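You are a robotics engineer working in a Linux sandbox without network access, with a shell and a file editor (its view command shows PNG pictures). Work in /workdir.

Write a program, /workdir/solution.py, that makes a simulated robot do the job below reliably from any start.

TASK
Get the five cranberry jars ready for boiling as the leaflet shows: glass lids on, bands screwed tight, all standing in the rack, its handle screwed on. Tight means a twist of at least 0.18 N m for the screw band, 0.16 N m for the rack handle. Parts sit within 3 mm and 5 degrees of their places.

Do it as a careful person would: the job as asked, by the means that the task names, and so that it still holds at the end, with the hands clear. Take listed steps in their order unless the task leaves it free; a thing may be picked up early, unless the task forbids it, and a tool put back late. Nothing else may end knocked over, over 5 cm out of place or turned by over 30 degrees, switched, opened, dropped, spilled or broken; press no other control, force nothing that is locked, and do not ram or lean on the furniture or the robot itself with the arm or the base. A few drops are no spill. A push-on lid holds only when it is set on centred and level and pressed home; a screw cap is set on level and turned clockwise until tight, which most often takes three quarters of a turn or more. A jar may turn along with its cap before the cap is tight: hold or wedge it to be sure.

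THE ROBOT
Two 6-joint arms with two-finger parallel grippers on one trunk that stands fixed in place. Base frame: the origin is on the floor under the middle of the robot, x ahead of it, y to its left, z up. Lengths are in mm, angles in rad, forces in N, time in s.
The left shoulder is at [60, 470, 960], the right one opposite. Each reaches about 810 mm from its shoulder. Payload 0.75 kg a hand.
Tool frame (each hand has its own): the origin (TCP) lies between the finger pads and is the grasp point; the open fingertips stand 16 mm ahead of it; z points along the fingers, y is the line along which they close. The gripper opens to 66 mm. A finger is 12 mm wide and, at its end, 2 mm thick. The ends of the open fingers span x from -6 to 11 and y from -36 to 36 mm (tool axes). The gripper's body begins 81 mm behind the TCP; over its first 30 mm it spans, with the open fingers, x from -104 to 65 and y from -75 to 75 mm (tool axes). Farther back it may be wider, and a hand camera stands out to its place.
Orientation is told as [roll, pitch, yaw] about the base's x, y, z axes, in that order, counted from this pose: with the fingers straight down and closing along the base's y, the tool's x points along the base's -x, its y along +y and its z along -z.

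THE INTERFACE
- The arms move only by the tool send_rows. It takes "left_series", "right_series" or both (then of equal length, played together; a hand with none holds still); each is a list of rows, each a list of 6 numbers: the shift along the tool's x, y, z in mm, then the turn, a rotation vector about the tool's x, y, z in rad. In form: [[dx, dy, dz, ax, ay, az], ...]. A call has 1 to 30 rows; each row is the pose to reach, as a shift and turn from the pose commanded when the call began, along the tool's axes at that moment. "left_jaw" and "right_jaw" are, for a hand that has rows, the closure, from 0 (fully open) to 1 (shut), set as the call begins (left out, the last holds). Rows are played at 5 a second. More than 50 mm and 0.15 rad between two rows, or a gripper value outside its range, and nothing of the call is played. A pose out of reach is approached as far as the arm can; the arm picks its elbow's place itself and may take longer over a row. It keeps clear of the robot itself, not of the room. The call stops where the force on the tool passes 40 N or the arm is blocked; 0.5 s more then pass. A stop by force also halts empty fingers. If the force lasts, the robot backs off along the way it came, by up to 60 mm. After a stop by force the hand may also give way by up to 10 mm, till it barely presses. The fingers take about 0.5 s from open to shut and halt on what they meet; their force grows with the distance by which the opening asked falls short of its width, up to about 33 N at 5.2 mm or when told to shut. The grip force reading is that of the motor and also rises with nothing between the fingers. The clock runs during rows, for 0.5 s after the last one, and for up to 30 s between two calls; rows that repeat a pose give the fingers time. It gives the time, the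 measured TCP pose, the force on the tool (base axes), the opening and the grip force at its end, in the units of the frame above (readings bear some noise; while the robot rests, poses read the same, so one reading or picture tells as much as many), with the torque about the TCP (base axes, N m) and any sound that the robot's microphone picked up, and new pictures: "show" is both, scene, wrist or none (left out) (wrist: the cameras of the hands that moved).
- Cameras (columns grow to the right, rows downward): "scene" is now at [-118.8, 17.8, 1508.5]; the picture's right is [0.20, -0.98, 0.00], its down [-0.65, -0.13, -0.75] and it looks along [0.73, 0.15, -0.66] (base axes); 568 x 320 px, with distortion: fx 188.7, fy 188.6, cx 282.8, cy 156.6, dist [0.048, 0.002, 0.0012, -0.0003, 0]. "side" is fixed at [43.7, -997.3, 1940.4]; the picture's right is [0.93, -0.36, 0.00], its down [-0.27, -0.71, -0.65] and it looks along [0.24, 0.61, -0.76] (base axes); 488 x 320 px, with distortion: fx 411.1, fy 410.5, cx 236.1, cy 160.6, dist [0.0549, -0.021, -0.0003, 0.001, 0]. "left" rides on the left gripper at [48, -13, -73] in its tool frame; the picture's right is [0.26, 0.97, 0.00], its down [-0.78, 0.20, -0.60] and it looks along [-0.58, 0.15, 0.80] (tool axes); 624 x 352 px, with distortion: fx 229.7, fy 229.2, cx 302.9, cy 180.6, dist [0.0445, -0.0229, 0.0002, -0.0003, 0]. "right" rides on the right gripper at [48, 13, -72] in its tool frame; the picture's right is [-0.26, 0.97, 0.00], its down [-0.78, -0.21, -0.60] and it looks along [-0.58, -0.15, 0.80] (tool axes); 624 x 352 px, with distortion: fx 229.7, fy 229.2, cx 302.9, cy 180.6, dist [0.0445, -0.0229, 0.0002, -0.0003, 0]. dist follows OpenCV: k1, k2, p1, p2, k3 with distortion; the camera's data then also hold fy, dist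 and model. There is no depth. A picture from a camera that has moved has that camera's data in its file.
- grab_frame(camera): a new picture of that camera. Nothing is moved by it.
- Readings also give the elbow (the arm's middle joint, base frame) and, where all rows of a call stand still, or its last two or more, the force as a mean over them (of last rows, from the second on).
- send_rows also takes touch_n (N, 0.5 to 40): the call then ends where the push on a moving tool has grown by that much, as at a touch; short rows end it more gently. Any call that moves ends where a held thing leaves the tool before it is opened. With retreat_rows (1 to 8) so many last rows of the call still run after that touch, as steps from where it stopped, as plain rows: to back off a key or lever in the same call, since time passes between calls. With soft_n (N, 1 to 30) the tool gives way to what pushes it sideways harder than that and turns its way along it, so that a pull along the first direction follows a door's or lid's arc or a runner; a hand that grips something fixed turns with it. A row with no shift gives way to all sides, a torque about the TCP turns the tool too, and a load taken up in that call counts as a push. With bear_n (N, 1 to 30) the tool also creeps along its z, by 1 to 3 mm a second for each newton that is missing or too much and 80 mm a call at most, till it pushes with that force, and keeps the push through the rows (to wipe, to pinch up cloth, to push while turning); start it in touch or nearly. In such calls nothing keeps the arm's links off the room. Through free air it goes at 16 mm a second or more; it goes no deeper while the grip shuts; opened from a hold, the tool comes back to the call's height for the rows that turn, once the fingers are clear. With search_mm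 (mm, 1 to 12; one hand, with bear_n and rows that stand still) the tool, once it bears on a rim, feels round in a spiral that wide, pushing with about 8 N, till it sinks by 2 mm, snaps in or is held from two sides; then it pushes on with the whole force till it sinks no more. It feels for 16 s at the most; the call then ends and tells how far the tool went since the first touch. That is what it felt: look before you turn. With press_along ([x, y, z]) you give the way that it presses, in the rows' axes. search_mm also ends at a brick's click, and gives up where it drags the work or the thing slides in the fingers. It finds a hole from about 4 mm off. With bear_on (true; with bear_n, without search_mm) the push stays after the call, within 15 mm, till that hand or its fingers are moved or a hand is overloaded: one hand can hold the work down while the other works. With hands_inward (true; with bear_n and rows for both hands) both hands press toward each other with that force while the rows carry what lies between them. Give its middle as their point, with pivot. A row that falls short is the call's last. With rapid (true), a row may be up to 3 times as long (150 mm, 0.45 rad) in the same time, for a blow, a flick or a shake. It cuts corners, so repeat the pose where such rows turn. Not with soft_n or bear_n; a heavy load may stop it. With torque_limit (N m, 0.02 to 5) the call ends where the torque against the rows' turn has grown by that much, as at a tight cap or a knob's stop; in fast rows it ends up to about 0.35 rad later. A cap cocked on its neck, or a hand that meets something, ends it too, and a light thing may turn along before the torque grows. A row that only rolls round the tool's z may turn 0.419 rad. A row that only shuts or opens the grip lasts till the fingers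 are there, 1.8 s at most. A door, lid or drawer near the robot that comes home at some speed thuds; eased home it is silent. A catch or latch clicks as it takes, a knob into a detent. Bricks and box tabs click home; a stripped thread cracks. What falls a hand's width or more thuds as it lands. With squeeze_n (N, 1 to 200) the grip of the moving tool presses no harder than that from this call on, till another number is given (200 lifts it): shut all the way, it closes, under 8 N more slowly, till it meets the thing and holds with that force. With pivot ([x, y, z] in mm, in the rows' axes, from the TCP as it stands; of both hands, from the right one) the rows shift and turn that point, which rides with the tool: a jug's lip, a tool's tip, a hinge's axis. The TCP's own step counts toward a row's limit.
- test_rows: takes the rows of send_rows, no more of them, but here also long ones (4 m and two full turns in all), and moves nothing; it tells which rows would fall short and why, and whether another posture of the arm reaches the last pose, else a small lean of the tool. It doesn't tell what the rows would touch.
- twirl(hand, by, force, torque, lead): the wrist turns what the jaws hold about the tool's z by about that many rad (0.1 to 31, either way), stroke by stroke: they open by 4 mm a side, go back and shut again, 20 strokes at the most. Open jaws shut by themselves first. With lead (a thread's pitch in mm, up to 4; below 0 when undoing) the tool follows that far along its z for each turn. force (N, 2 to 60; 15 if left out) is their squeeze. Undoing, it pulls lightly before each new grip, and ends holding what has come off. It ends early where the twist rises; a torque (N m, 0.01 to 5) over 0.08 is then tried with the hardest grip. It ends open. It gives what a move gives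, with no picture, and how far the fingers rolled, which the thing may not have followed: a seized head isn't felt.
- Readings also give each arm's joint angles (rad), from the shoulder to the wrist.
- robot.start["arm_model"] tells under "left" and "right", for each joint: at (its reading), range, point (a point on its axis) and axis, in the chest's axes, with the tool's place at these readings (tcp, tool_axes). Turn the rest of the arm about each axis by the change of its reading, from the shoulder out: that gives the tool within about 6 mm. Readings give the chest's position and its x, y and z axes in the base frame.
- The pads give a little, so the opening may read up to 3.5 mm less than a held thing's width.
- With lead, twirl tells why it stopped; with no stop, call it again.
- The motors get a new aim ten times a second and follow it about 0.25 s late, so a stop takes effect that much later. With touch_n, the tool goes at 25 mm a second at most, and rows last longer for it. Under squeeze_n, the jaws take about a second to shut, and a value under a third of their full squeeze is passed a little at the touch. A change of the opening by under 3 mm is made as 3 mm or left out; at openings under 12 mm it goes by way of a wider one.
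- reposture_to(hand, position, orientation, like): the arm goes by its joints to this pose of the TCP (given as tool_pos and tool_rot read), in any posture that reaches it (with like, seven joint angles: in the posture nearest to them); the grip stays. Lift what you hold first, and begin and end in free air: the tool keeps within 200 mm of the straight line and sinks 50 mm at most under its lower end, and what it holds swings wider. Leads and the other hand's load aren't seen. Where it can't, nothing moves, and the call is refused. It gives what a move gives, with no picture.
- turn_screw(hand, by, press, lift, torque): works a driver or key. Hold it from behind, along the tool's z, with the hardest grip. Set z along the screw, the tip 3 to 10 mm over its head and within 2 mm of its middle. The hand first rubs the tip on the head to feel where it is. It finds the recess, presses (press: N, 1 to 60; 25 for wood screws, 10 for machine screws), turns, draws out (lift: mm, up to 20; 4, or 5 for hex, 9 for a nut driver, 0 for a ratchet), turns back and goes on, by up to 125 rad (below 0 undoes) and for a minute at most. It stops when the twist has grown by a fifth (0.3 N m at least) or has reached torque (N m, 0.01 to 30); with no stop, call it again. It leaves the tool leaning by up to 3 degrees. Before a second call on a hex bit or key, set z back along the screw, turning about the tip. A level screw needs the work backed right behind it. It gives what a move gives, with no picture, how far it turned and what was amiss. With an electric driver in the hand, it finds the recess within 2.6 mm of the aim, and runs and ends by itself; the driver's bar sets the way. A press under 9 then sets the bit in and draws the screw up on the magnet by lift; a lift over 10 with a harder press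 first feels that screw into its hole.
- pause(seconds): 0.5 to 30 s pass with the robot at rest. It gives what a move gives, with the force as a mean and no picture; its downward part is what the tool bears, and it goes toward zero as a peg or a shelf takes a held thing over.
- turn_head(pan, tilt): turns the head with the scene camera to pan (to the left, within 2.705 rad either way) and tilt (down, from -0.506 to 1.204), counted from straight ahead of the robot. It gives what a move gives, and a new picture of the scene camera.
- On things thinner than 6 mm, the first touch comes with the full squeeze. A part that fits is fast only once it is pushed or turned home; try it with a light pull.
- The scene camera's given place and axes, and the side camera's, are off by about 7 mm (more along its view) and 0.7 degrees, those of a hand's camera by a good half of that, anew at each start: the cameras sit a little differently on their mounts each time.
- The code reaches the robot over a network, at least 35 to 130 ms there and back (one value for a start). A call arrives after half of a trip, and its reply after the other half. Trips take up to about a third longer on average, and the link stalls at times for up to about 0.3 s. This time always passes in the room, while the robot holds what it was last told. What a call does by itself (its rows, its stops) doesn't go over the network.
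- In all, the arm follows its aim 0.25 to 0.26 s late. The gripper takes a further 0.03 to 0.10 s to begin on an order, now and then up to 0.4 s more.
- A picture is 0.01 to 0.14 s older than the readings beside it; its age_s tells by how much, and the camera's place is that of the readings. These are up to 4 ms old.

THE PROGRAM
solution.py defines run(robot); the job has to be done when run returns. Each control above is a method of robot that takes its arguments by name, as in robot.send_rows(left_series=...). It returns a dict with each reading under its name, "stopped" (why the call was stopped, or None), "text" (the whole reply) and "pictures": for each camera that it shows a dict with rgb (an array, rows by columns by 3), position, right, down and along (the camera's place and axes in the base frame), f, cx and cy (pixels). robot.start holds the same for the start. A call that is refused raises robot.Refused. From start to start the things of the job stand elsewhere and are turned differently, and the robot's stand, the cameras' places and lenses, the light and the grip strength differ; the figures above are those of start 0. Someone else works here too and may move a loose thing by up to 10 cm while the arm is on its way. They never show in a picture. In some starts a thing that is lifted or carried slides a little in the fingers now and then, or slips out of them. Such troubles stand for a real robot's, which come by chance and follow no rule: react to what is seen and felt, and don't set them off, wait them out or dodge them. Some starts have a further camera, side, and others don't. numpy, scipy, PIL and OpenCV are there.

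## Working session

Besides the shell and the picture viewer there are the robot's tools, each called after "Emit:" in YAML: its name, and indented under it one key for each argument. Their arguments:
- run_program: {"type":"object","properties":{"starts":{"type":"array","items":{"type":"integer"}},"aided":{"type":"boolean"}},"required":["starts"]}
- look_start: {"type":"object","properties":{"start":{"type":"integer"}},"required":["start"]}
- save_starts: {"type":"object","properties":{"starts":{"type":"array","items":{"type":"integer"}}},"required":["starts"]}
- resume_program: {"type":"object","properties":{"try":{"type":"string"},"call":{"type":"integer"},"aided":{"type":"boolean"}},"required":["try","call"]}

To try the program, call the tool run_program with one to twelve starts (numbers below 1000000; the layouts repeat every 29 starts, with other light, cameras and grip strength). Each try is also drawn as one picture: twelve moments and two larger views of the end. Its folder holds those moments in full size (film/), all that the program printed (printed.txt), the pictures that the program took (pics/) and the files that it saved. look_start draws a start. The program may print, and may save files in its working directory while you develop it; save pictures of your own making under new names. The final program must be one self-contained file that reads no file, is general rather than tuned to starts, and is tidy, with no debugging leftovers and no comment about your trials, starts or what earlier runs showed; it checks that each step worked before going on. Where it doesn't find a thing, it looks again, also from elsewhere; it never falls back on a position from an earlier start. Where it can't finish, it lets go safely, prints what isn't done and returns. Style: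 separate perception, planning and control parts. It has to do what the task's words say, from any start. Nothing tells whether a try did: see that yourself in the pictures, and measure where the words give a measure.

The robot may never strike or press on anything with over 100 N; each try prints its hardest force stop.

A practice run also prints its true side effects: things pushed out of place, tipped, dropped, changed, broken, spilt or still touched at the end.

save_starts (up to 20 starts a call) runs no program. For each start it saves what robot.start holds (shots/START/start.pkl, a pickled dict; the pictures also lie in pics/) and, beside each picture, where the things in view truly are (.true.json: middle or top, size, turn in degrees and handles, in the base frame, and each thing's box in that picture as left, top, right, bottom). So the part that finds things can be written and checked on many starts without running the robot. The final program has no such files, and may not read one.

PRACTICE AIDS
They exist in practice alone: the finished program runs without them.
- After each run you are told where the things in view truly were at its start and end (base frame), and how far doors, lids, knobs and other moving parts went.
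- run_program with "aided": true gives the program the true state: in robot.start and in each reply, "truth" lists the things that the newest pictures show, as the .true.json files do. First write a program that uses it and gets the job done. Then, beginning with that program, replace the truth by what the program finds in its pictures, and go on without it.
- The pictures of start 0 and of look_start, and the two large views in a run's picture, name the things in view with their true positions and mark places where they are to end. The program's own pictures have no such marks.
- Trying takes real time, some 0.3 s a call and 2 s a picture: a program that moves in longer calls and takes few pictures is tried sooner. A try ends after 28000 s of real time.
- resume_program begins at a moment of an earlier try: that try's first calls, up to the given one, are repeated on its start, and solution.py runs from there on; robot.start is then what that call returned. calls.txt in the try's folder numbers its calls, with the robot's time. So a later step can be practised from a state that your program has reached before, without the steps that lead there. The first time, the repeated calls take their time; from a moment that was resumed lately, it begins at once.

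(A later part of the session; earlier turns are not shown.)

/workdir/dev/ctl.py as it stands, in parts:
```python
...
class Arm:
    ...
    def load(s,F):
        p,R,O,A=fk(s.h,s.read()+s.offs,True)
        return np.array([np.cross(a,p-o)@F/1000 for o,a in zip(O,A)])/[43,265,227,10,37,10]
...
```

```bash
cd /workdir
python3 - <<'E'
import pickle
L=pickle.load(open('runs/013_start1/log.pkl','rb'))
for i in (44,45,96,97,99): print(i,L[i][0],{k:v for k,v in L[i][1].items()},'\n',L[i][2]['text'],'\n')
E
cat dev/e2.py | head -40; cat dev/t8.py dev/t9.py | head -70
```

```text
44 sink {'right_series': [[-0.08396678702337221, -0.009412442153541043, 3.3969214424802727, -0.0013302119460003282, -0.00414551630360994, -6.311091126132726e-05], [0.043127478601503365, -0.0699447138648275, 5.187949753049795, -0.0017398341659188867, -0.005431431967731435, -9.633616632809215e-05], [0.21295382751123718, -0.14087838949726517, 6.657792651000424, -0.0019624337390445243, -0.006136573280559057, -0.00012356552514430986], [0.39042401582668235, -0.21361177983678772, 8.063370888789919, -0.002144723081820732, -0.006716718527337132, -0.00014957590085741776], [0.568363346979431, -0.2863742200160679, 9.456080897731393, -0.002316047250219751, -0.007263035248392484, -0.00017532239055806492], [0.7453115619909578, -0.3588035422434929, 10.846203641076166, -0.0024822785483991985, -0.007793768611726888, -0.00020099588227519378], [0.9941205285992397, -0.20541538311882312, 12.235665491896256, -0.0037706699273915736, -0.007947456724836188, -0.0004872128801919397], [1.1684095691610503, -0.27711854425625826, 13.625134753387409, -0.003928730203166855, -0.008455259681534233, -0.0005155582367019191]], 'touch_n': 3} 
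 clock: 99.3
left_tool_pos: [300.5, 453.8, 999.2]
left_tool_rot: [0.033, -0.022, -0.025]
left_wrist_force: [1.0, 0.7, -0.3]
left_wrist_torque: [-0.04, 0.07, -0.05]
left_grip_width: 46.0
left_grasp_force: 0.1
left_joint angles: [0.096, -0.382, 0.0, 2.161, -0.035, 1.344, 0.079]
left_elbow: [4.0, 475.1, 1261.1]
right_tool_pos: [300.6, 10.2, 885.7]
right_tool_rot: [0.003, 0.016, -2.346]
right_wrist_force: [-1.5, -3.5, 0.5]
right_wrist_torque: [0.24, -0.03, 0.01]
right_grip_width: 31.7
right_grasp_force: 32.2
right_joint angles: [1.11, 0.712, 0.0, 1.068, -0.009, 1.347, -2.826]
right_elbow: [167.0, -254.0, 1148.0]
right joints allow a turn about the tool's z of: [5.76, -0.175]
chest position: [0.2, 0.1, 959.9]
chest axes: [[1.0, 0.0, -0.0001], [0.0, 1.0, 0.0], [0.0001, 0.0, 1.0]]
head pan, tilt: [0.098, 0.901]
stopped in row 8 (right hand): the force on the tool changed by as much as was asked; the commanded pose now lies on the row's line, as far along as the tool got 

45 in {'camera': 'right'} 
 taken 

96 roll {'right_series': [[0.0, 0.0, 0.0, 4.644137514848493e-18, -6.3700477537766394e-18, 0.19999999999999998], [0.0, 0.0, 0.0, 8.12074623167586e-18, -1.3693547894301931e-17, 0.3999999999999999], [0.0, 0.0, 0.0, 1.0381831863594387e-17, -1.851409064125467e-17, 0.6000000000000002], [0.0, 0.0, 0.0, 1.1812431103455726e-17, -3.083920237803534e-17, 0.7999999999999998]], 'torque_limit': 0.25} 
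 clock: 162.4
left_tool_pos: [300.2, 453.4, 999.1]
left_tool_rot: [0.035, -0.025, -0.024]
left_wrist_force: [0.4, -0.4, -0.1]
left_wrist_torque: [-0.03, 0.0, 0.02]
left_grip_width: 46.0
left_grasp_force: 0.0
left_joint angles: [0.099, -0.384, 0.0, 2.162, -0.037, 1.342, 0.082]
left_elbow: [3.1, 476.1, 1259.9]
right_tool_pos: [303.7, 3.9, 883.3]
right_tool_rot: [-0.003, 0.021, 2.377]
right_wrist_force: [-1.5, -4.9, 8.6]
right_wrist_torque: [-0.11, 0.1, 0.12]
right_grip_width: 31.5
right_grasp_force: 32.5
right_joint angles: [1.103, 0.71, 0.0, 1.082, -0.023, 1.353, -1.269]
right_elbow: [167.9, -254.9, 1148.9]
right joints allow a turn about the tool's z of: [4.189, -1.745]
chest position: [-0.0, -0.1, 959.9]
chest axes: [[1.0, 0.0, 0.0002], [0.0, 1.0, 0.0002], [-0.0002, -0.0002, 1.0]]
head pan, tilt: [0.098, 0.901] 

97 roll {'right_series': [[0.0, 0.0, 0.0, 6.180804313032652e-19, -5.738470401581491e-18, 0.20000000000000004], [0.0, 0.0, 0.0, -2.0683459184942826e-18, -1.503305906284516e-17, 0.4], [0.0, 0.0, 0.0, -7.148665934874963e-18, -2.142480055167455e-17, 0.6000000000000001], [0.0, 0.0, 0.0, -1.2986621860960834e-17, -2.9350239970092766e-17, 0.7999999999999999]], 'torque_limit': 0.25} 
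 clock: 164.0
left_tool_pos: [300.2, 453.4, 999.1]
left_tool_rot: [0.035, -0.025, -0.024]
left_wrist_force: [0.1, -0.1, -0.3]
left_wrist_torque: [-0.03, 0.02, -0.02]
left_grip_width: 46.0
left_grasp_force: 0.1
left_joint angles: [0.099, -0.384, 0.0, 2.162, -0.037, 1.342, 0.082]
left_elbow: [3.1, 476.1, 1259.9]
right_tool_pos: [302.5, 1.4, 883.3]
right_tool_rot: [-0.01, 0.028, 1.763]
right_wrist_force: [1.5, 3.0, 4.2]
right_wrist_torque: [0.03, -0.08, -0.23]
right_grip_width: 30.6
right_grasp_force: 28.9
right_joint angles: [1.105, 0.71, 0.0, 1.082, -0.026, 1.365, -0.653]
right_elbow: [167.9, -254.9, 1148.9]
right joints allow a turn about the tool's z of: [3.665, -2.269]
chest position: [-0.0, -0.0, 959.9]
chest axes: [[1.0, 0.0, 0.0001], [0.0, 1.0, 0.0001], [-0.0001, -0.0001, 1.0]]
head pan, tilt: [0.098, 0.901]
stopped in row 4 (right hand): the torque grew by the amount asked; the commanded pose is now the measured one 

99 unload {'right_series': [[1.7980234940740016, 0.10201736190423574, -5.638441440140378, 0.0017665646831736526, 0.0021612200839024004, 0.0002974928970301368], [3.6435663188215717, 0.24140277601247523, -11.262864433295759, 0.0035391692008428836, 0.004330094470800117, 0.0006515570720281067]]} 
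 clock: 165.0
left_tool_pos: [300.2, 453.4, 999.1]
left_tool_rot: [0.035, -0.025, -0.024]
left_wrist_force: [-0.2, 0.2, 0.4]
left_wrist_torque: [0.03, 0.02, -0.05]
left_grip_width: 46.0
left_grasp_force: 0.1
left_joint angles: [0.099, -0.384, 0.0, 2.162, -0.037, 1.342, 0.082]
left_elbow: [3.1, 476.1, 1259.9]
right_tool_pos: [302.3, 0.5, 883.3]
right_tool_rot: [-0.009, 0.032, 1.769]
right_wrist_force: [2.9, 5.7, -6.2]
right_wrist_torque: [0.17, -0.26, -0.01]
right_grip_width: 30.4
right_grasp_force: 28.8
right_joint angles: [1.105, 0.709, 0.0, 1.084, -0.026, 1.37, -0.66]
right_elbow: [167.9, -254.9, 1148.9]
right joints allow a turn about the tool's z of: [3.665, -2.269]
chest position: [0.2, 0.2, 959.9]
chest axes: [[1.0, 0.0, -0.0001], [0.0, 1.0, -0.0001], [0.0001, 0.0001, 1.0]]
head pan, tilt: [0.098, 0.901] 

def run(robot):
    e=Ex(robot); rng=np.random.default_rng(int(abs(robot.start['left_tool_pos'][0])*10))
    try:
        e.go('left',[250,560,1050],down(0))
        e.go('right',[250,-560,1050],down(0))
        rep=robot.turn_head(pan=0.1,tilt=0.85); e.keep('head',rep)
        T=rep['truth']
        rack=np.array([t['centre'] for t in T if 'rack' in t['name']][0])
        jars=np.mean([t['centre'] for t in T if 'jar' in t['name']],0); lids=np.mean([t['centre'] for t in T if 'lid' in t['name']],0)
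        jars[0]=520; lids[0]=520
        for h,tg in (('left',[jars]*6+[rack]*10),('right',[lids]*8+[rack]*6)):
            for c in tg:
                for k in range(1000):
                    az=np.arctan2(*(c-SH[h])[1::-1]); yaw=az+rng.uniform(-1.4,1.4); tilt=rng.choice([0,0,rng.uniform(0,0.5)])
                    R=down(yaw,tilt,az); z=rng.uniform(870,960)
                    d=R@[-0.45,0,0.89]; cam=c-d*(z+73-c[2])/-d[2]; p=cam-R@[48,0,-73]
                    q=ik(h,p,R)
                    if q is not None and q[2]>0.45 and p[0]<600 and p[0]>260 and q[4]>0.4: break
                else: continue
                e.go(h,p,R,step=50,ang=0.15); e.send(h,[[0]*6],show='wrist')
            e.go(h,[350,-SG[h]*300,1030],down(0),step=50,ang=0.15)
            e.go(h,[250,-SG[h]*560,1050],down(0),step=50,ang=0.15)
    finally:
        e.save()
import sys; sys.path.insert(0,'/workdir/dev')
from geo import *; from mont import mont
out=pickle.load(open('/workdir/dev/poses.pkl','rb'))
def scan(kind,rs,zs):
    S=np.zeros((len(zs),len(rs))); N=S.copy()+1e-9
    a=np.linspace(0,2*np.pi,36,endpoint=False); e=np.c_[np.cos(a),np.sin(a),0*a]; T=np.c_[-e[:,1],e[:,0],0*a]
    for (run,h),(mount,res,_) in out.items():
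        for A in res:
            if A['w']<.62: continue
            c=A['cam']; im=Img(c.rgb); tr=A['r']['truth']; cs=[]
            for t in tr:
                x,y,z=t['centre']; z0=t['foot_top_z'][0]
                if kind in('band','lid','jar','rack') and kind in t['name']: cs.append([x,y,z0])
                if kind=='stud' and 'rack' in t['name']: cs.append([x,y,z0])
                if kind=='well' and 'rack' in t['name']:
                    for k in range(5):
                        b=np.radians(t['yaw']+90+72*k); cs.append([x+WC*np.cos(b),y+WC*np.sin(b),z0])
            for p in cs:
                p=np.array(p,float)
                if np.linalg.norm(p-c.C)>(260 if kind!='rack' else 400): continue
                cyl=[(np.array(t['centre'][:2]),29,751,819) for t in tr if 'jar' in t['name'] and np.linalg.norm(t['centre'][:2]-p[:2])>5]
                P=p+rs[None,:,None,None]*e+zs[:,None,None,None]*np.array([0,0,1.]); v=visible(c,P.reshape(-1,3),A['mask'],cyl).reshape(P.shape[:3])
                if v.mean()<.2: continue
                u,n=normals(c,P,T); g=np.linalg.norm(samp(im.gx,u)*n[...,:1]+samp(im.gy,u)*n[...,1:],axis=-1)
                S+=(np.minimum(g,1.5)*v).sum(2); N+=v.sum(2)
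    S/=N; pk=(S==ndi.maximum_filter(S,5)); o=np.argsort(-S[pk])[:7]
    print(kind,[(float(rs[j]),float(zs[i]),round(float(S[i,j]),2)) for i,j in np.argwhere(pk)[o]])
    im=cv2.applyColorMap((255*(S-S.min())/np.ptp(S)).astype(np.uint8)[::-1],cv2.COLORMAP_JET); im=cv2.resize(im,None,fx=4,fy=4,interpolation=cv2.INTER_NEAREST)
    for z in range(0,80,10): cv2.putText(im,str(z),(0,int((zs[-1]-z)*8+2)),0,.4,(255,255,255)); 
    for r in range(0,120,5): cv2.putText(im,'|%d'%r,(int((r-rs[0])*8),im.shape[0]-3),0,.35,(255,255,255))
    return im
WC=72; A=lambda a,b:np.arange(a,b,.5)
ims=[scan('band',A(10,34),A(-5,28)),scan('lid',A(12,32),A(-5,22)),scan('jar',A(12,34),A(-5,75)),scan('rack',A(94,112),A(-8,15)),scan('well',A(20,38),A(-5,28)),scan('stud',A(1,20),A(-3,30))]
mont(ims,'/workdir/view/a.png',6)
import sys; sys.path.insert(0,'/workdir/dev')
from geo import *; from mont import mont
out=pickle.load(open('/workdir/dev/poses.pkl','rb'))
def crop(c,P,half,S,curves):
    u=c.proj(np.array(P,float)); x0,y0=int(u[0]-half),int(u[1]-half)
    im=draw(c,curves,S); im0=draw(c,[],S); M=np.float32([[1,0,-x0*S],[0,1,-y0*S]])
    return [cv2.warpAffine(i,M,(int(2*half*S),)*2) for i in (im0,im)]
ims=[]
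best=[]
for (run,h),(mount,res,_) in out.items():
    for A in res:
        c=A['cam']
        for t in A['r']['truth']:
            p=np.array(t['centre']); 
            if visible(c,ring(p,35)[0],A['mask'],[]).all() and A['w']>.6: best.append((t['name'],np.linalg.norm(p-c.C),run,h,A,t))
seen=set()
for n,d,run,h,A,t in sorted(best,key=lambda b:b[1]):
    x,y,z=t['centre']
    if 'jar' in n and run not in seen and len(seen)<4:
        seen.add(run); ims+=crop(A['cam'],[x,y,795],230*52/d,470/2/(230*52/d),[ring([x,y,751+z],r,40)[0] for r,z in ((27,0),(27,46),(24,68),(21,68))])
seen=set()
for n,d,run,h,A,t in sorted(best,key=lambda b:b[1]):
    x,y,z=t['centre']
    if 'rack' in n and run not in seen and len(seen)<2:
        seen.add(run); cs=[ring([x,y,748],104,100)[0],ring([x,y,751],10,16)[0],ring([x,y,766],4,8)[0]]
        for k in range(5):
            b=np.radians(t['yaw']+90+72*k); cs+=[ring([x+72*np.cos(b),y+72*np.sin(b),766],30,30)[0]]
        ims+=crop(A['cam'],[x,y,750],230*100/d,470/2/(230*100/d),cs)
mont(ims,'/workdir/view/a.png',4)
```

View /workdir/runs/013_start1/film.png

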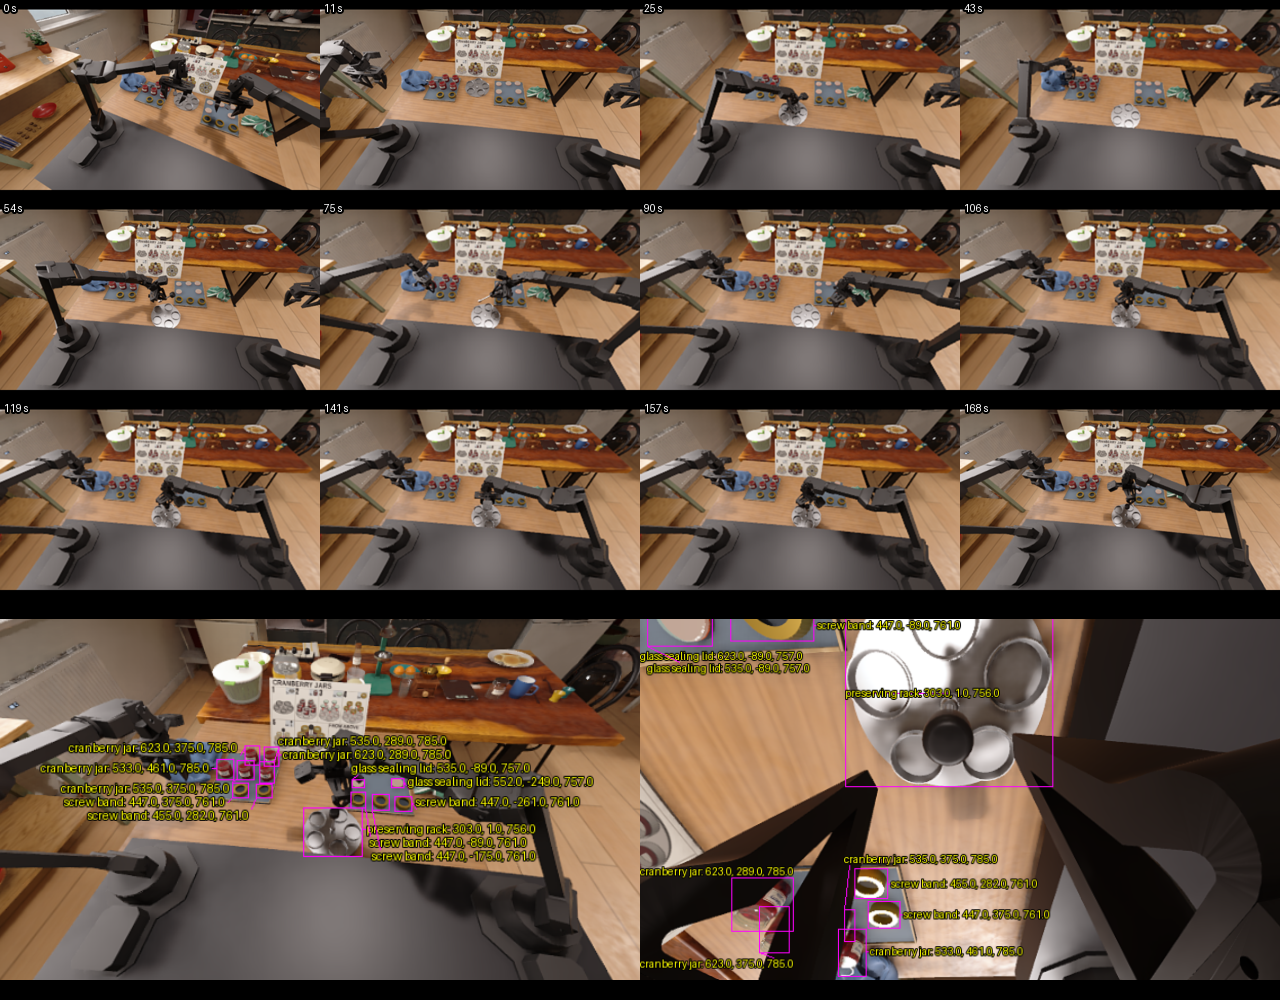

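```bash
cd /workdir && cat dev/lp.py dev/mont.py; cat dev/geo.py; python3 dev/lp.py 013_start22 | head -60
```

```text
"""lp.py run out [idx...] : montage of logged pictures"""
import sys,pickle,cv2,numpy as np,argparse
a=argparse.ArgumentParser(); a.add_argument('run'); a.add_argument('idx',nargs='*'); a.add_argument('-c',type=int,default=3); a.add_argument('-s',type=float,default=.75); a.add_argument('-o',default='view/a.png'); a.add_argument('--crop',type=int,nargs=4); a.add_argument('-l',action='store_true'); a=a.parse_args()
L=pickle.load(open(f'runs/{a.run}/log.pkl','rb')); P=[(i,e[0],c,p) for i,e in enumerate(L) for c,p in (e[-1].get('pictures') or {}).items()]
if a.l or not a.idx: print(' '.join(f'{i}{c[0]}:{t}' for i,t,c,p in P)); sys.exit()
ims=[]
for i,t,c,p in P:
    if str(i)+c[0] in a.idx or (str(i) in a.idx and c in('left','right')):
        im=p['rgb'][...,::-1]
        if c in('left','right'): im=im[::-1,::-1]
        im=cv2.resize(im,(624,352))
        if a.crop: im=im[a.crop[1]:a.crop[3],a.crop[0]:a.crop[2]]
        im=cv2.resize(im,None,fx=a.s,fy=a.s,interpolation=cv2.INTER_AREA if a.s<1 else cv2.INTER_CUBIC); cv2.putText(im,f'{i}{c[0]} {t}',(5,18),0,.55,(0,255,255),1); ims.append(im)
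while len(ims)%a.c: ims.append(ims[0]*0)
cv2.imwrite(a.o,np.vstack([np.hstack(ims[i:i+a.c]) for i in range(0,len(ims),a.c)]))
import sys,cv2,numpy as np
def mont(files,out,cols=2,scale=1.0,crop=None,label=True):
    ims=[]
    for f in files:
        im=cv2.imread(f) if isinstance(f,str) else f
        if im is None: continue
        if crop: im=im[crop[1]:crop[3],crop[0]:crop[2]]
        im=cv2.resize(im,None,fx=scale,fy=scale,interpolation=cv2.INTER_CUBIC if scale>=1 else cv2.INTER_AREA)
        if label and isinstance(f,str): cv2.putText(im,f[-34:],(3,14),0,0.45,(0,255,255),1)
        ims.append(im)
    h=max(i.shape[0] for i in ims); w=max(i.shape[1] for i in ims)
    rows=(len(ims)+cols-1)//cols
    M=np.zeros((rows*h,cols*w,3),np.uint8)
    for k,i in enumerate(ims):
        M[(k//cols)*h:(k//cols)*h+i.shape[0],(k%cols)*w:(k%cols)*w+i.shape[1]]=i
    cv2.imwrite(out,M)
if __name__=='__main__':
    import argparse
    a=argparse.ArgumentParser(); a.add_argument('out'); a.add_argument('files',nargs='+'); a.add_argument('-c',type=int,default=2); a.add_argument('-s',type=float,default=1); a.add_argument('--crop',type=int,nargs=4)
    a=a.parse_args(); mont(a.files,a.out,a.c,a.s,a.crop)
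import numpy as np, cv2, pickle
from scipy.spatial.transform import Rotation as Rot
from scipy.optimize import least_squares
from scipy import ndimage as ndi
R0=np.diag([-1.,1,-1])
def rv(v): return Rot.from_rotvec(np.asarray(v,float)).as_matrix()
def logR(R): return Rot.from_matrix(R).as_rotvec()
def rpy2R(r): return Rot.from_euler('xyz',r).as_matrix()@R0
class Cam:
    def __init__(s,p=None):
        if p is None: return
        s.rgb=p['rgb']; s.C=np.array(p['position'],float)
        M=np.array([p['right'],p['down'],p['along']],float).T
        u,_,vt=np.linalg.svd(M); s.R=u@vt
        s.fx=p['f']; s.fy=p.get('fy',p['f']); s.cx=p['cx']; s.cy=p['cy']; s.dist=np.array(p.get('dist',np.zeros(5)),float)
    def moved(s,x):
        c=Cam(); c.__dict__=dict(s.__dict__); c.C=s.C+x[:3]; c.R=rv(x[3:6])@s.R; return c
    def proj(s,P):
        X=(np.asarray(P,float)-s.C)@s.R
        z=np.maximum(X[...,2],1e-3); x=X[...,0]/z; y=X[...,1]/z; r2=np.minimum(x*x+y*y,3.2)
        k1,k2,p1,p2,k3=s.dist
        d=1+k1*r2+k2*r2*r2+k3*r2**3
        return np.stack([s.fx*(x*d+2*p1*x*y+p2*(r2+2*x*x))+s.cx, s.fy*(y*d+p1*(r2+2*y*y)+2*p2*x*y)+s.cy],-1)
    def ray(s,uv):
        uv=np.asarray(uv,float).reshape(-1,1,2)
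        K=np.array([[s.fx,0,s.cx],[0,s.fy,s.cy],[0,0,1]])
        n=cv2.undistortPointsIter(uv,K,s.dist,None,None,(3,30,1e-9)).reshape(-1,2)
        return np.c_[n,np.ones(len(n))]@s.R.T
    def onz(s,uv,z):
        d=s.ray(uv); return s.C+d*((z-s.C[2])/d[:,2:3])
def circ(c,r,n=90):
    a=np.linspace(0,2*np.pi,n,endpoint=False)
    return np.asarray(c,float)+r*np.c_[np.cos(a),np.sin(a),0*a]
def draw(cam,curves,S=2,col=(0,255,0),im=None):
    if im is None: im=cv2.resize(cam.rgb[...,::-1],None,fx=S,fy=S,interpolation=cv2.INTER_CUBIC)
    for P in curves:
        for u in (cam.proj(P)+0.5)*S-0.5:
            if 0<=u[0]<im.shape[1] and 0<=u[1]<im.shape[0]: cv2.circle(im,(int(round(u[0]*8)),int(round(u[1]*8))),5,col,-1,cv2.LINE_AA,3)
    return im
def topview(cam,z,x0,x1,y0,y1,s=2):
    xs=np.arange(x1,x0,-1/s); ys=np.arange(y1,y0,-1/s)
    X,Y=np.meshgrid(xs,ys,indexing='ij'); uv=cam.proj(np.stack([X,Y,X*0+z],-1)).astype(np.float32)
    return cv2.remap(cam.rgb[...,::-1].copy(),uv[...,0],uv[...,1],cv2.INTER_CUBIC)
def pics(path,cam=None):
    out=[]
    for t,r in pickle.load(open(path,'rb')):
        for c,p in (r.get('pictures') or {}).items():
            if cam is None or c==cam: out.append((t,r,p))
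    return out
def truthcurves(truth):
    cs=[]
    for t in truth:
        x,y,z=t['centre']; z0,z1=t['foot_top_z']
        if 'band' in t['name']: cs+=[circ([x,y,z+9.5],28,50),circ([x,y,z+9.5],18.5,40)]
        if 'lid' in t['name']: cs+=[circ([x,y,z1],24.5,50)]
        if 'jar' in t['name']: cs+=[circ([x,y,z1],24,50),circ([x,y,z0],27,50)]
        if 'rack' in t['name']:
            cs+=[circ([x,y,z0+3],104,150)]
            for k in range(5):
                a=np.radians(t['yaw']+90+72*k); cs+=[circ([x+72*np.cos(a),y+72*np.sin(a),z1],31,50)]
    return cs
def nominal(h):
    s=-1 if h=='left' else 1
    c=Cam(); c.C=np.array([48.3,12.8*s,-72.8]); M=np.array([[-.256*s,.967,0],[-.776,-.205*s,-.597],[-.577,-.153*s,.8025]]).T
    u,_,vt=np.linalg.svd(M); c.R=u@vt; c.fx=229.7; c.fy=229.2; c.cx=302.9; c.cy=180.6; c.dist=np.array([0.0445,-0.0229,0.0002,-0.0003,0]); return c
class Img:
    def __init__(s,rgb):
        s.rgb=rgb; f=rgb.astype(np.float32); s.f=cv2.GaussianBlur(f,(0,0),0.8); nm=2*np.sqrt(cv2.GaussianBlur(f.mean(2),(0,0),6)+4)[...,None]
        s.gx=cv2.Sobel(s.f,-1,1,0,scale=1/8)/nm; s.gy=cv2.Sobel(s.f,-1,0,1,scale=1/8)/nm
        xx=(s.gx**2).sum(2); yy=(s.gy**2).sum(2); xy=(s.gx*s.gy).sum(2)
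        s.ab=np.dstack([xx-yy,2*xy])/(xx+yy+0.35**2)[...,None]; s.cache={}
    def blur(s,sg):
        if sg not in s.cache: s.cache[sg]=cv2.GaussianBlur(s.ab,(0,0),sg) if sg else s.ab
        return s.cache[sg]
    def score(s,uv,n,sg=0):
        ab=samp(s.blur(sg),uv); return ab[...,0]*(n[...,0]**2-n[...,1]**2)+ab[...,1]*2*n[...,0]*n[...,1]
    def edges(s,uv,n,reach):
        o=np.arange(-reach-.5,reach+.6,.5,dtype=np.float32); G=uv[:,None]+o[None,:,None]*n[:,None]
        gx=samp(s.gx,G); gy=samp(s.gy,G)
        gn=np.linalg.norm(gx*n[:,None,None,0]+gy*n[:,None,None,1],axis=-1); gt=np.linalg.norm(gx*n[:,None,None,1]-gy*n[:,None,None,0],axis=-1)
        pk=(gn[:,1:-1]>=gn[:,:-2])&(gn[:,1:-1]>gn[:,2:])&(gn[:,1:-1]>1.5*gt[:,1:-1])
        w=gn[:,1:-1]**2/(gn[:,1:-1]**2+0.3**2)*pk
        k=np.argmax(w*np.sqrt(gn[:,1:-1])*np.exp(-(o[1:-1]/reach)**2),1); i=np.arange(len(uv))
        a,b,c=gn[i,k],gn[i,k+1],gn[i,k+2]
        return o[k+1]+0.25*(a-c)/np.minimum(a-2*b+c,-1e-6)*pk[i,k], w[i,k]
def samp(im,uv):
    sh=uv.shape[:-1]; u=np.ascontiguousarray(uv,np.float32).reshape(-1,2); n=len(u); m=-(-n//1024)*1024
    u=np.concatenate([u,np.zeros((m-n,2),np.float32)]).reshape(-1,1024,2)
    return cv2.remap(im,u,None,cv2.INTER_LINEAR).reshape(m,-1)[:n].reshape(*sh,-1)
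def normals(cam,P,T):
    uv=cam.proj(P); t=cam.proj(P+0.2*T)-uv; t/=np.linalg.norm(t,axis=-1,keepdims=True)+1e-9
    return uv,np.stack([t[...,1],-t[...,0]],-1)
def ring(c,r,n=60):
    a=np.linspace(0,2*np.pi,n,endpoint=False); e=np.c_[np.cos(a),np.sin(a),0*a]
    return np.asarray(c,float)+r*e,np.c_[-e[:,1],e[:,0],0*a]
def seg(a,b,n=30):
    a=np.array(a,float); b=np.array(b,float)
    return a+np.linspace(0,1,n)[:,None]*(b-a),np.tile((b-a)/np.linalg.norm(b-a),(n,1))
def cat(L): return np.vstack([l[0] for l in L]),np.vstack([l[1] for l in L])
def search(img,fun,sig,n,rng,N=1500,scales=(4,2,1)):
    """fun(x)->uv"""
    k=len(sig); u0=fun(np.zeros(k)); J=np.stack([fun(np.eye(k)[i]*sig[i]*.05)-u0 for i in range(k)],-1)/.05
    X=rng.normal(size=(N,k))
    for it,sg in enumerate([s for s in scales for _ in range(2)]):
        sc=img.score(u0+np.einsum('pck,nk->npc',J,X),n,sg).mean(1)*np.exp(-0.01*(X**2).sum(1))
        o=np.argsort(-sc); E=X[o[:N//25]]
        X=E[rng.integers(len(E),size=N)]+0.6*(E[rng.integers(len(E),size=N)]-E[rng.integers(len(E),size=N)])*rng.random((N,1))+rng.normal(size=(N,k))*0.02*sg; X[:len(E)]=E
    return E[0]*sig
def refine(img,fun,x,sig,n,reaches=(4,3,2,2)):
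    k=len(sig)
    for reach in reaches:
        u0=fun(x); J=np.stack([((fun(x+np.eye(k)[i]*sig[i]*.01)-u0)*n).sum(1) for i in range(k)],-1)/.01
        d,w=img.edges(u0,n,reach); dx=np.zeros(k)
        for c in (reach,reach/2,max(reach/4,.7)):
            W=w/(1+((d-J@dx)/c)**2)**2/1.5**2; H=J.T@(W[:,None]*J)+np.eye(k)
            dx=np.linalg.solve(H,J.T@(W*d)-x/sig)
        x=x+dx*sig
    return x,np.linalg.inv(H)*np.outer(sig,sig),w*(np.abs(d-J@dx)<1),d-J@dx
np.set_printoptions(suppress=True,linewidth=200)
def fing(w):
    L=[]
    for s in (-1,1):
        y=w/2
        L+=[seg([7.2,s*y,15.2],[.5,s*y,15.2],8),seg([-1.9,s*y,12.7],[-23.5,s*(y+5.7),-50],40),seg([9.12,s*(y+1.32),13.2],[17.1,s*(y+17),-25],40)]
    return cat(L)
def mountfit(h,rgbs,w,rng):
    c=nominal(h); P,T=fing(w); u,n=normals(c,P,T); sig=np.array([3,3,3.3,.004,.004,.004]); out=[]
    for rgb in rgbs:
        im=Img(rgb); f=lambda x:c.moved(x).proj(P); x=search(im,f,sig,n,rng,N=600); x,C,wt,res=refine(im,f,x,sig,n); out.append(np.r_[x,wt.mean()])
    return np.array(out)
def fingermask(mount,w):
    m=np.zeros((352,624),np.uint8)
    for s in (-1,1):
        y=w/2; P=np.array([[8.7,s*y,15.2],[-1,s*y,15.2],[-23.5,s*(y+5.7),-50],[17.1,s*(y+17),-25]]); u=mount.proj(P)
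        a=u[1]+(u[2]-u[1])*4; b=u[0]+(u[3]-u[0])*6
        cv2.fillPoly(m,[np.array([u[0],u[1],a,[b[0],a[1]],b]).astype(np.int32)],1)
    return cv2.dilate(m,np.ones((7,7),np.uint8))
def hidden(C,P,cyl):
    out=np.zeros(len(P),bool)
    for c,r,z0,z1 in cyl:
        d=C-P; ta=np.clip((z0-P[:,2])/d[:,2],0,1); tb=np.clip((z1-P[:,2])/d[:,2],0,1)
        t=np.clip(((c[:2]-P[:,:2])*d[:,:2]).sum(1)/(d[:,:2]**2).sum(1),ta,tb)
        out|=(np.linalg.norm(P[:,:2]+t[:,None]*d[:,:2]-c[:2],axis=1)<r)&(tb>ta)
    return out
def visible(cam,P,mask,cyl,m=4):
    u=cam.proj(P); X=(P-cam.C)@cam.R
    ok=(u[:,0]>m)&(u[:,0]<mask.shape[1]-1-m)&(u[:,1]>m)&(u[:,1]<mask.shape[0]-1-m)&(X[:,2]>0.5*np.linalg.norm(X,axis=1))
    ui=np.clip(u,0,np.array(mask.shape[::-1])-1).astype(int)
    return ok&(mask[ui[:,1],ui[:,0]]==0)&~hidden(cam.C,P,cyl)
0s:start 0r:start 0l:start 0s:start 1s:head 4s:truth 6l:move 12l:move 14l:move 19l:move 21l:sink 23l:move 26l:move 31l:move 33l:sink 35l:move 38l:move 43l:move 46l:sink 48l:move 51s:truth 53r:move 58r:move 62r:sink 64r:move 67r:move 72r:move 76r:sink 78r:move 81r:move 86r:move 90r:sink 92r:move 95r:move 100r:move 104r:sink 106r:move 109r:move 114r:move 117r:sink 119r:move 122r:move 127r:move 130r:sink 132r:move 135s:truth
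```

```bash
cd /workdir && python3 dev/lp.py 013_start22 6 12 14 19 31 43 53 58 72 95 100 114 -c 3 -s 0.85
```

```text
(no output)
```

View /workdir/view/a.png

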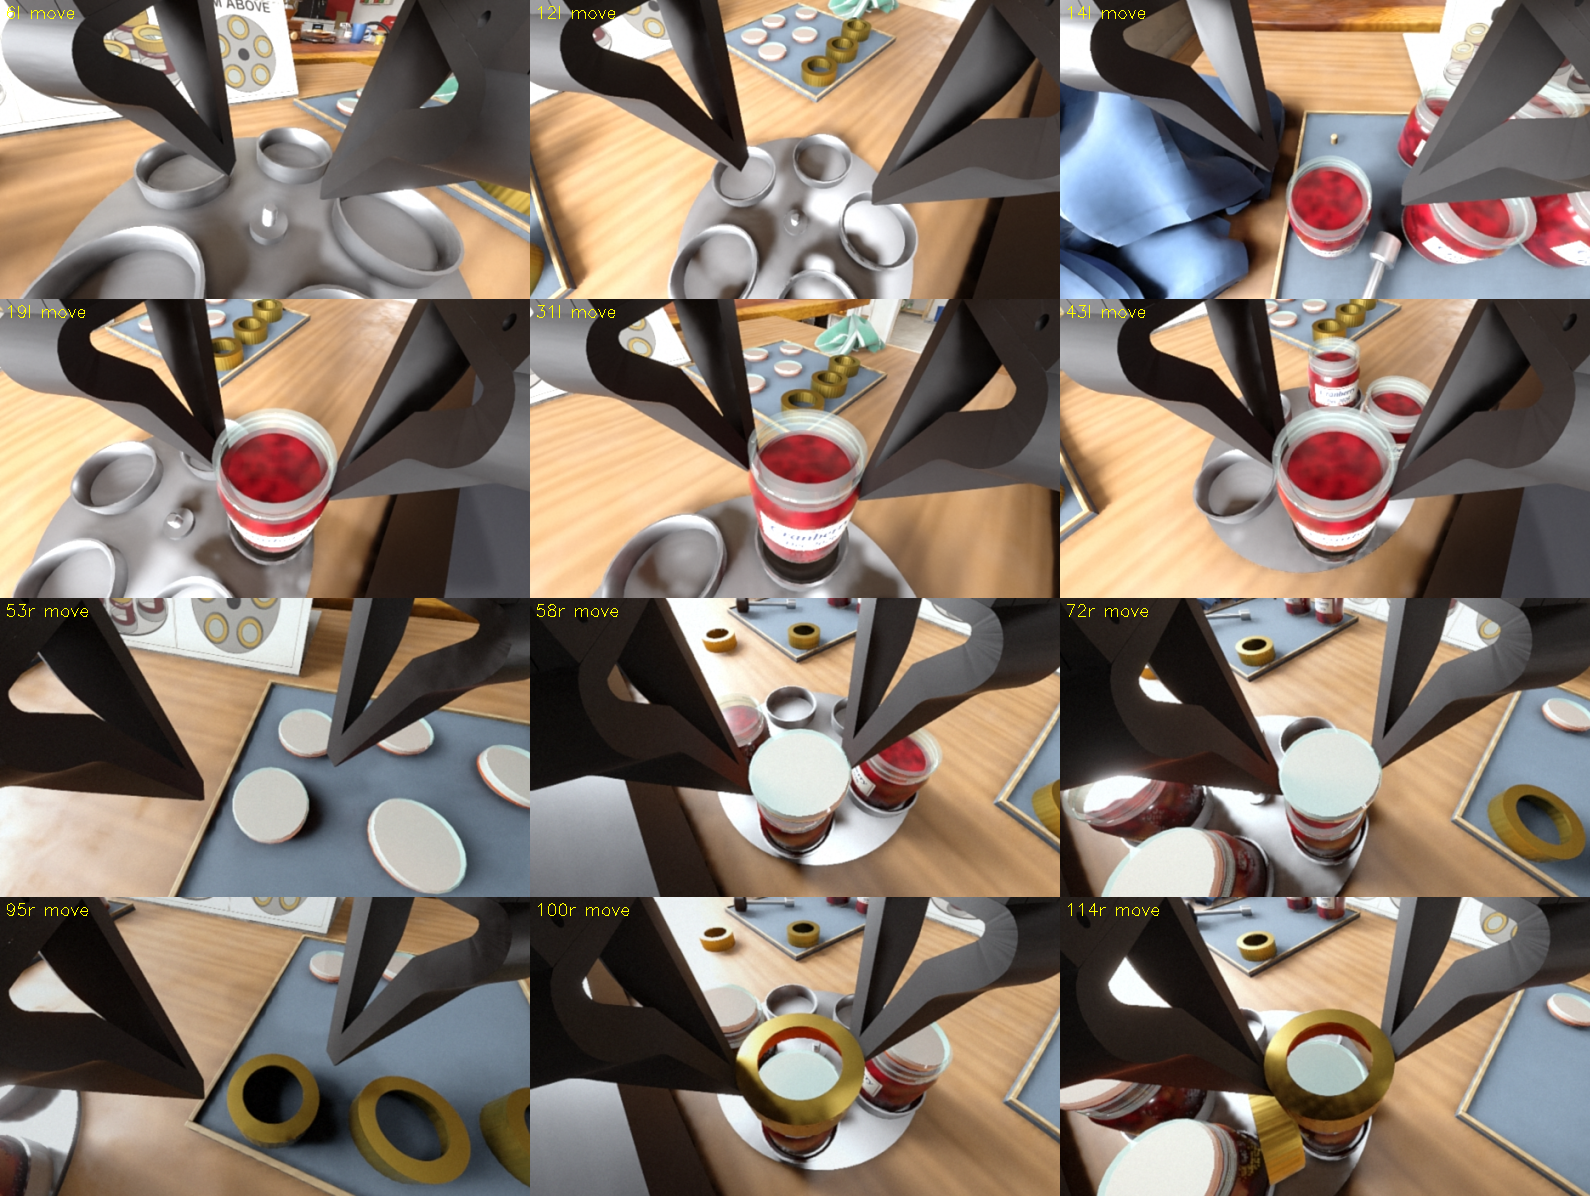

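```bash
cd /workdir && python3 dev/lp.py 013_start1; python3 dev/lp.py 013_start2; cat dev/t10.py dev/t11.py | cut -c1-260; cat dev/e5.py dev/e6.py | cut -c1-240
```

```text
0s:start 0r:start 0l:start 0s:start 1s:head 4s:truth 6l:move 12l:move 14l:move 15l:move 19l:grip 20l:move 22s:move 22l:move 24r:move 25r:move 28s:grip 28r:grip 29l:ho 36r:move 38r:move 43r:probe 45r:in 54r:stroke 56r:grip 70r:stroke 72r:grip 86r:stroke 88r:grip 98r:stroke 100r:grip 101s:move 101r:move
0s:start 0r:start 0l:start 0s:start 1s:head 4s:truth 6l:move 12l:move 14l:move 15l:move 19l:grip 21l:move 24l:move 26l:move 31l:probe 33l:in 42l:stroke 44l:grip 58l:stroke 60l:grip 74l:stroke 76l:grip 86l:stroke 88l:grip 89s:move 89l:move
import sys; sys.path.insert(0,'/workdir/dev')
from geo import *; from mont import mont
from t7 import grav,fk,SH
out=pickle.load(open('/workdir/dev/poses.pkl','rb')); rng=np.random.default_rng(0)
names='br bi bz lr lz rr rz wc wr wz jr jz'.split()
D=np.array([28.2,18.5,19.5,24.5,12,104,3,70.5,30,22,24,67.5]); ds=np.array([.3,.3,.3,.3,1,.3,.5,1.5,1,.5,.5,.5])
def world(truth,D,dyaw=0):
    br,bi,bz,lr,lz,rr,rz,wc,wr,wz,jr,jz=D; L=[];cyl=[]
    for t in truth:
        x,y,z=t['centre']; z0,z1=t['foot_top_z']
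        if 'band' in t['name']: L+=[ring([x,y,z0+bz],br,40),ring([x,y,z0+bz],bi,30)]
        if 'lid' in t['name']: L+=[ring([x,y,z0+lz],lr,30)]
        if 'jar' in t['name']: cyl.append((np.array([x,y]),29,z0,z1-2)); L+=[ring([x,y,z0+jz],jr,30)]
        if 'rack' in t['name']:
            L+=[ring([x,y,z0+rz],rr,150)]
            for k in range(5):
                a=np.radians(t['yaw']+90+72*k)+dyaw; L+=[ring([x+wc*np.cos(a),y+wc*np.sin(a),z0+wz],wr,30)]
    return (*cat(L),cyl)
sig=np.array([4,4,4,.02,.02,.02,.005])
for it in range(4):
    S=np.diag(1/ds**2)*.3; b=np.zeros(12)
    for (run,h),(mount,res,_) in out.items():
        for A in res:
            c=A['cam']; im=Img(c.rgb); tr=A['r']['truth']; P,T,cyl=world(tr,D); v=visible(c,P,A['mask'],cyl); n=normals(c,P[v],T[v])[1]
            x=np.zeros(7)
            if it in(0,2): x[:6]=search(im,lambda x:c.moved(x).proj(P[v]),sig[:6]*.6,n,rng,N=500,scales=(2,1,0.01))
            f=lambda x:c.moved(x).proj(world(tr,D+(x[7:] if len(x)>7 else 0),x[6])[0][v])
            x,C,wt,rs=refine(im,f,x,sig,n,(3,2,2))
            k=c.moved(x); R=k.R@mount.R.T; A.update(p=k.C-R@mount.C,R=R,w=wt.mean(),cam=k,C=C,n=wt.sum())
            x=np.r_[x,np.zeros(12)]; s=np.r_[sig,ds]; u0=f(x); J=np.stack([((f(x+np.eye(19)[i]*s[i]*.01)-u0)*n).sum(1)/s[i]/.01 for i in range(19)],-1)
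            d,w=im.edges(u0,n,2); w=w/(1+d**2)**2; H=J.T@(w[:,None]*J); g=J.T@(w*d); Ai=np.linalg.inv(H[:7,:7]+np.diag(1/sig**2))
            S+=H[7:,7:]-H[7:,:7]@Ai@H[:7,7:]; b+=g[7:]-H[7:,:7]@Ai@g[:7]
    D=D+1.5*np.linalg.solve(S,b); print(dict(zip(names,D.round(2).tolist())))
pickle.dump(out,open('/workdir/dev/poses2.pkl','wb'))
import sys; sys.path.insert(0,'/workdir/dev')
from geo import *
from t7 import grav,fk,SH
out=pickle.load(open('/workdir/dev/poses2.pkl','rb'))
for (run,h),(mount,res,_) in out.items():
    if len(res)<8: continue
    for mode in (0,1):
        def f(e,raw=False):
            o=[]
            for a in res:
                p,R=fk(h,a['q']+e[:6]+mode*e[6:12]*grav(h,a['q'])); p=p+mode*e[12:15]*100; o.append(np.r_[(p-a['p']),np.degrees(logR(R@a['R'].T))])
            return np.array(o) if raw else np.r_[np.ravel(np.array(o)/[1,1,1,.3,.3,.3]),e/.05]
        e=least_squares(f,np.zeros(15),loss='soft_l1').x; r=f(e,True)
        print(run[4:],h,mode,e[:6].round(3),(e[6:12].round(4),(e[12:]*100).round(1)) if mode else '','rms',np.sqrt((r**2).mean(0)).round(2))
    if run=='005_start1': print(np.c_[r,[a['w'] for a in res]].round(2))
np.set_printoptions(suppress=True,precision=2)
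def run(robot):
    k=Link(robot)
    try: job(k)
    finally: k.save()
def near(tr,n,p): return min(named(tr,n),key=lambda t:np.linalg.norm(np.array(t['centre'][:2])-p[:2]))
def job(k):
    A=Arm(k,'right',OFFS[1][1]); tr=k.truth(); tip=np.array([3.8,0,15.2])
    def rep(tag,cam='right'):
        tr=k.truth(tag,cam); k.note('   ',tag,[brief(t) for t in tr if np.linalg.norm(np.array(t['centre'][:2])-[307,4])<110]); return tr
    J=np.array(near(tr,'jar',np.array([311,-68]))['centre'])+[0,0,34]
    for name,where,gz in (('lid',[535,-89],4),('band',[447,-175],6)):
        c=np.array(near(tr,name,np.array(where))['centre']); g=np.r_[c[:2],751+gz]
        R=A.aim(g+[0,0,80],reach=595); p=g-R@tip
        A.move(p+90*UP,R,jaw=0); A.move(p+25*UP,R,step=20); A.fine(g+25*UP,tip); k.call('hover','grab_frame',camera='right')
        A.sink(g,tip,step=6); A.fine(g,tip); A.grip(1,n=3,show='wrist'); k.note(brief(near(k.last['truth'],name,c)))
        p,R=A.pose(); foot=R.T@(np.r_[c[:2],751]-p); axis=R.T@UP; k.note('foot',foot,'axis',axis)
        A.move(p+110*UP,R,step=20,show='wrist'); k.note(brief(near(k.last['truth'],name,c)),A.at(foot))
        az=np.arctan2(*(J-SH['right'])[1::-1]); az0=np.arctan2(*(c-SH['right'])[1::-1]); R=rv([0,0,az-az0])@R
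        top=J+[0,0,0 if name=='lid' else 6]
        A.move(top+50*UP-R@foot,R); A.move(top+12*UP-R@foot,R,step=15); A.fine(top+12*UP,foot); k.note('foot',A.at(foot)); tr2=rep('over')
        d=np.array(near(tr2,name,J)['centre'])-A.at(foot); k.note('d',d); foot=foot+A.pose()[1].T@(d*[1,1,0])
        A.fine(top+12*UP,foot); A.sink(top+3*UP,foot); A.fine(top,foot); rep('low')
        A.sink(top-(14 if name=='lid' else 22)*UP,foot,step=3,hold=1); k.note('foot',A.at(foot)); rep('down')
        A.grip(0,n=3); p,R=A.pose(); A.move(p+60*UP,R,step=15); rep('left')
    A.move([250,-400,950],down(0)); rep('end','scene')
np.set_printoptions(suppress=True,precision=2)
def run(robot):
    k=Link(robot); k.note(time.ctime())
    try: job(k)
    finally: k.save(); k.note(time.ctime())
def near(tr,n,p): return min(named(tr,n),key=lambda t:np.linalg.norm(np.array(t['centre'][:2])-p[:2]))
def job(k):
    A=Arm(k,'right',OFFS[1][1]); tip=np.array([3.8,0,15.2]); E6=np.eye(6)[5]
    def rep(tag,cam='right'):
        tr=k.truth(tag,cam); k.note('   ',tag,[brief(t) for t in tr if np.linalg.norm(np.array(t['centre'][:2])-[307,4])<110 and 'lid' not in t['name']]); return tr
    c=np.array([311.,-67+2.4,832]); R=down(1.0+2.8)
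    A.move(c+70*UP,down(1),jaw=0); A.move(c+50*UP,R,q6=-2.8); A.move(c+25*UP,R,step=15); A.fine(c+25*UP); A.sink(c); A.fine(c)
    for stroke in range(2):
        A.grip(1,n=3); d=A.load(-20*UP); k.note('load',d*1000)
        A.nudge([d*(i+1)/4 for i in range(4)],'press'); rep('press')
        if stroke==0:
            for i in range(2): A.nudge([E6*.28*(j+1) for j in range(10)],'roll',torque_limit=.3)
            rep('rolled')
        else:
            for i in range(12):
                r=A.nudge([E6*.1*(j+1) for j in range(4)],'roll',torque_limit=.3); rep('roll')
                if r['stopped']: k.note(r['text']); break
            for i in range(5):
                r=A.nudge([E6*.03*(j+1) for j in range(2)]+[E6*.06]*2,'more'); rep('more')
        A.nudge([(A.lag-sag(A.read()))*(i+1)/2 for i in range(2)],'unload'); A.grip(0,n=2); rep('open')
        if stroke==0:
            for i in range(2): A.nudge([-E6*.4*(j+1) for j in range(7)],'back')
            A.fine(c)
    p,R=A.pose(); A.move(p+60*UP,R,step=15); rep('left')
```

```bash
cd /workdir && python3 dev/lp.py 013_start1 14 15 19 22l 24 25 28r 29 38 43 45 101r -c 3 -s 0.85
```

```text
(no output)
```

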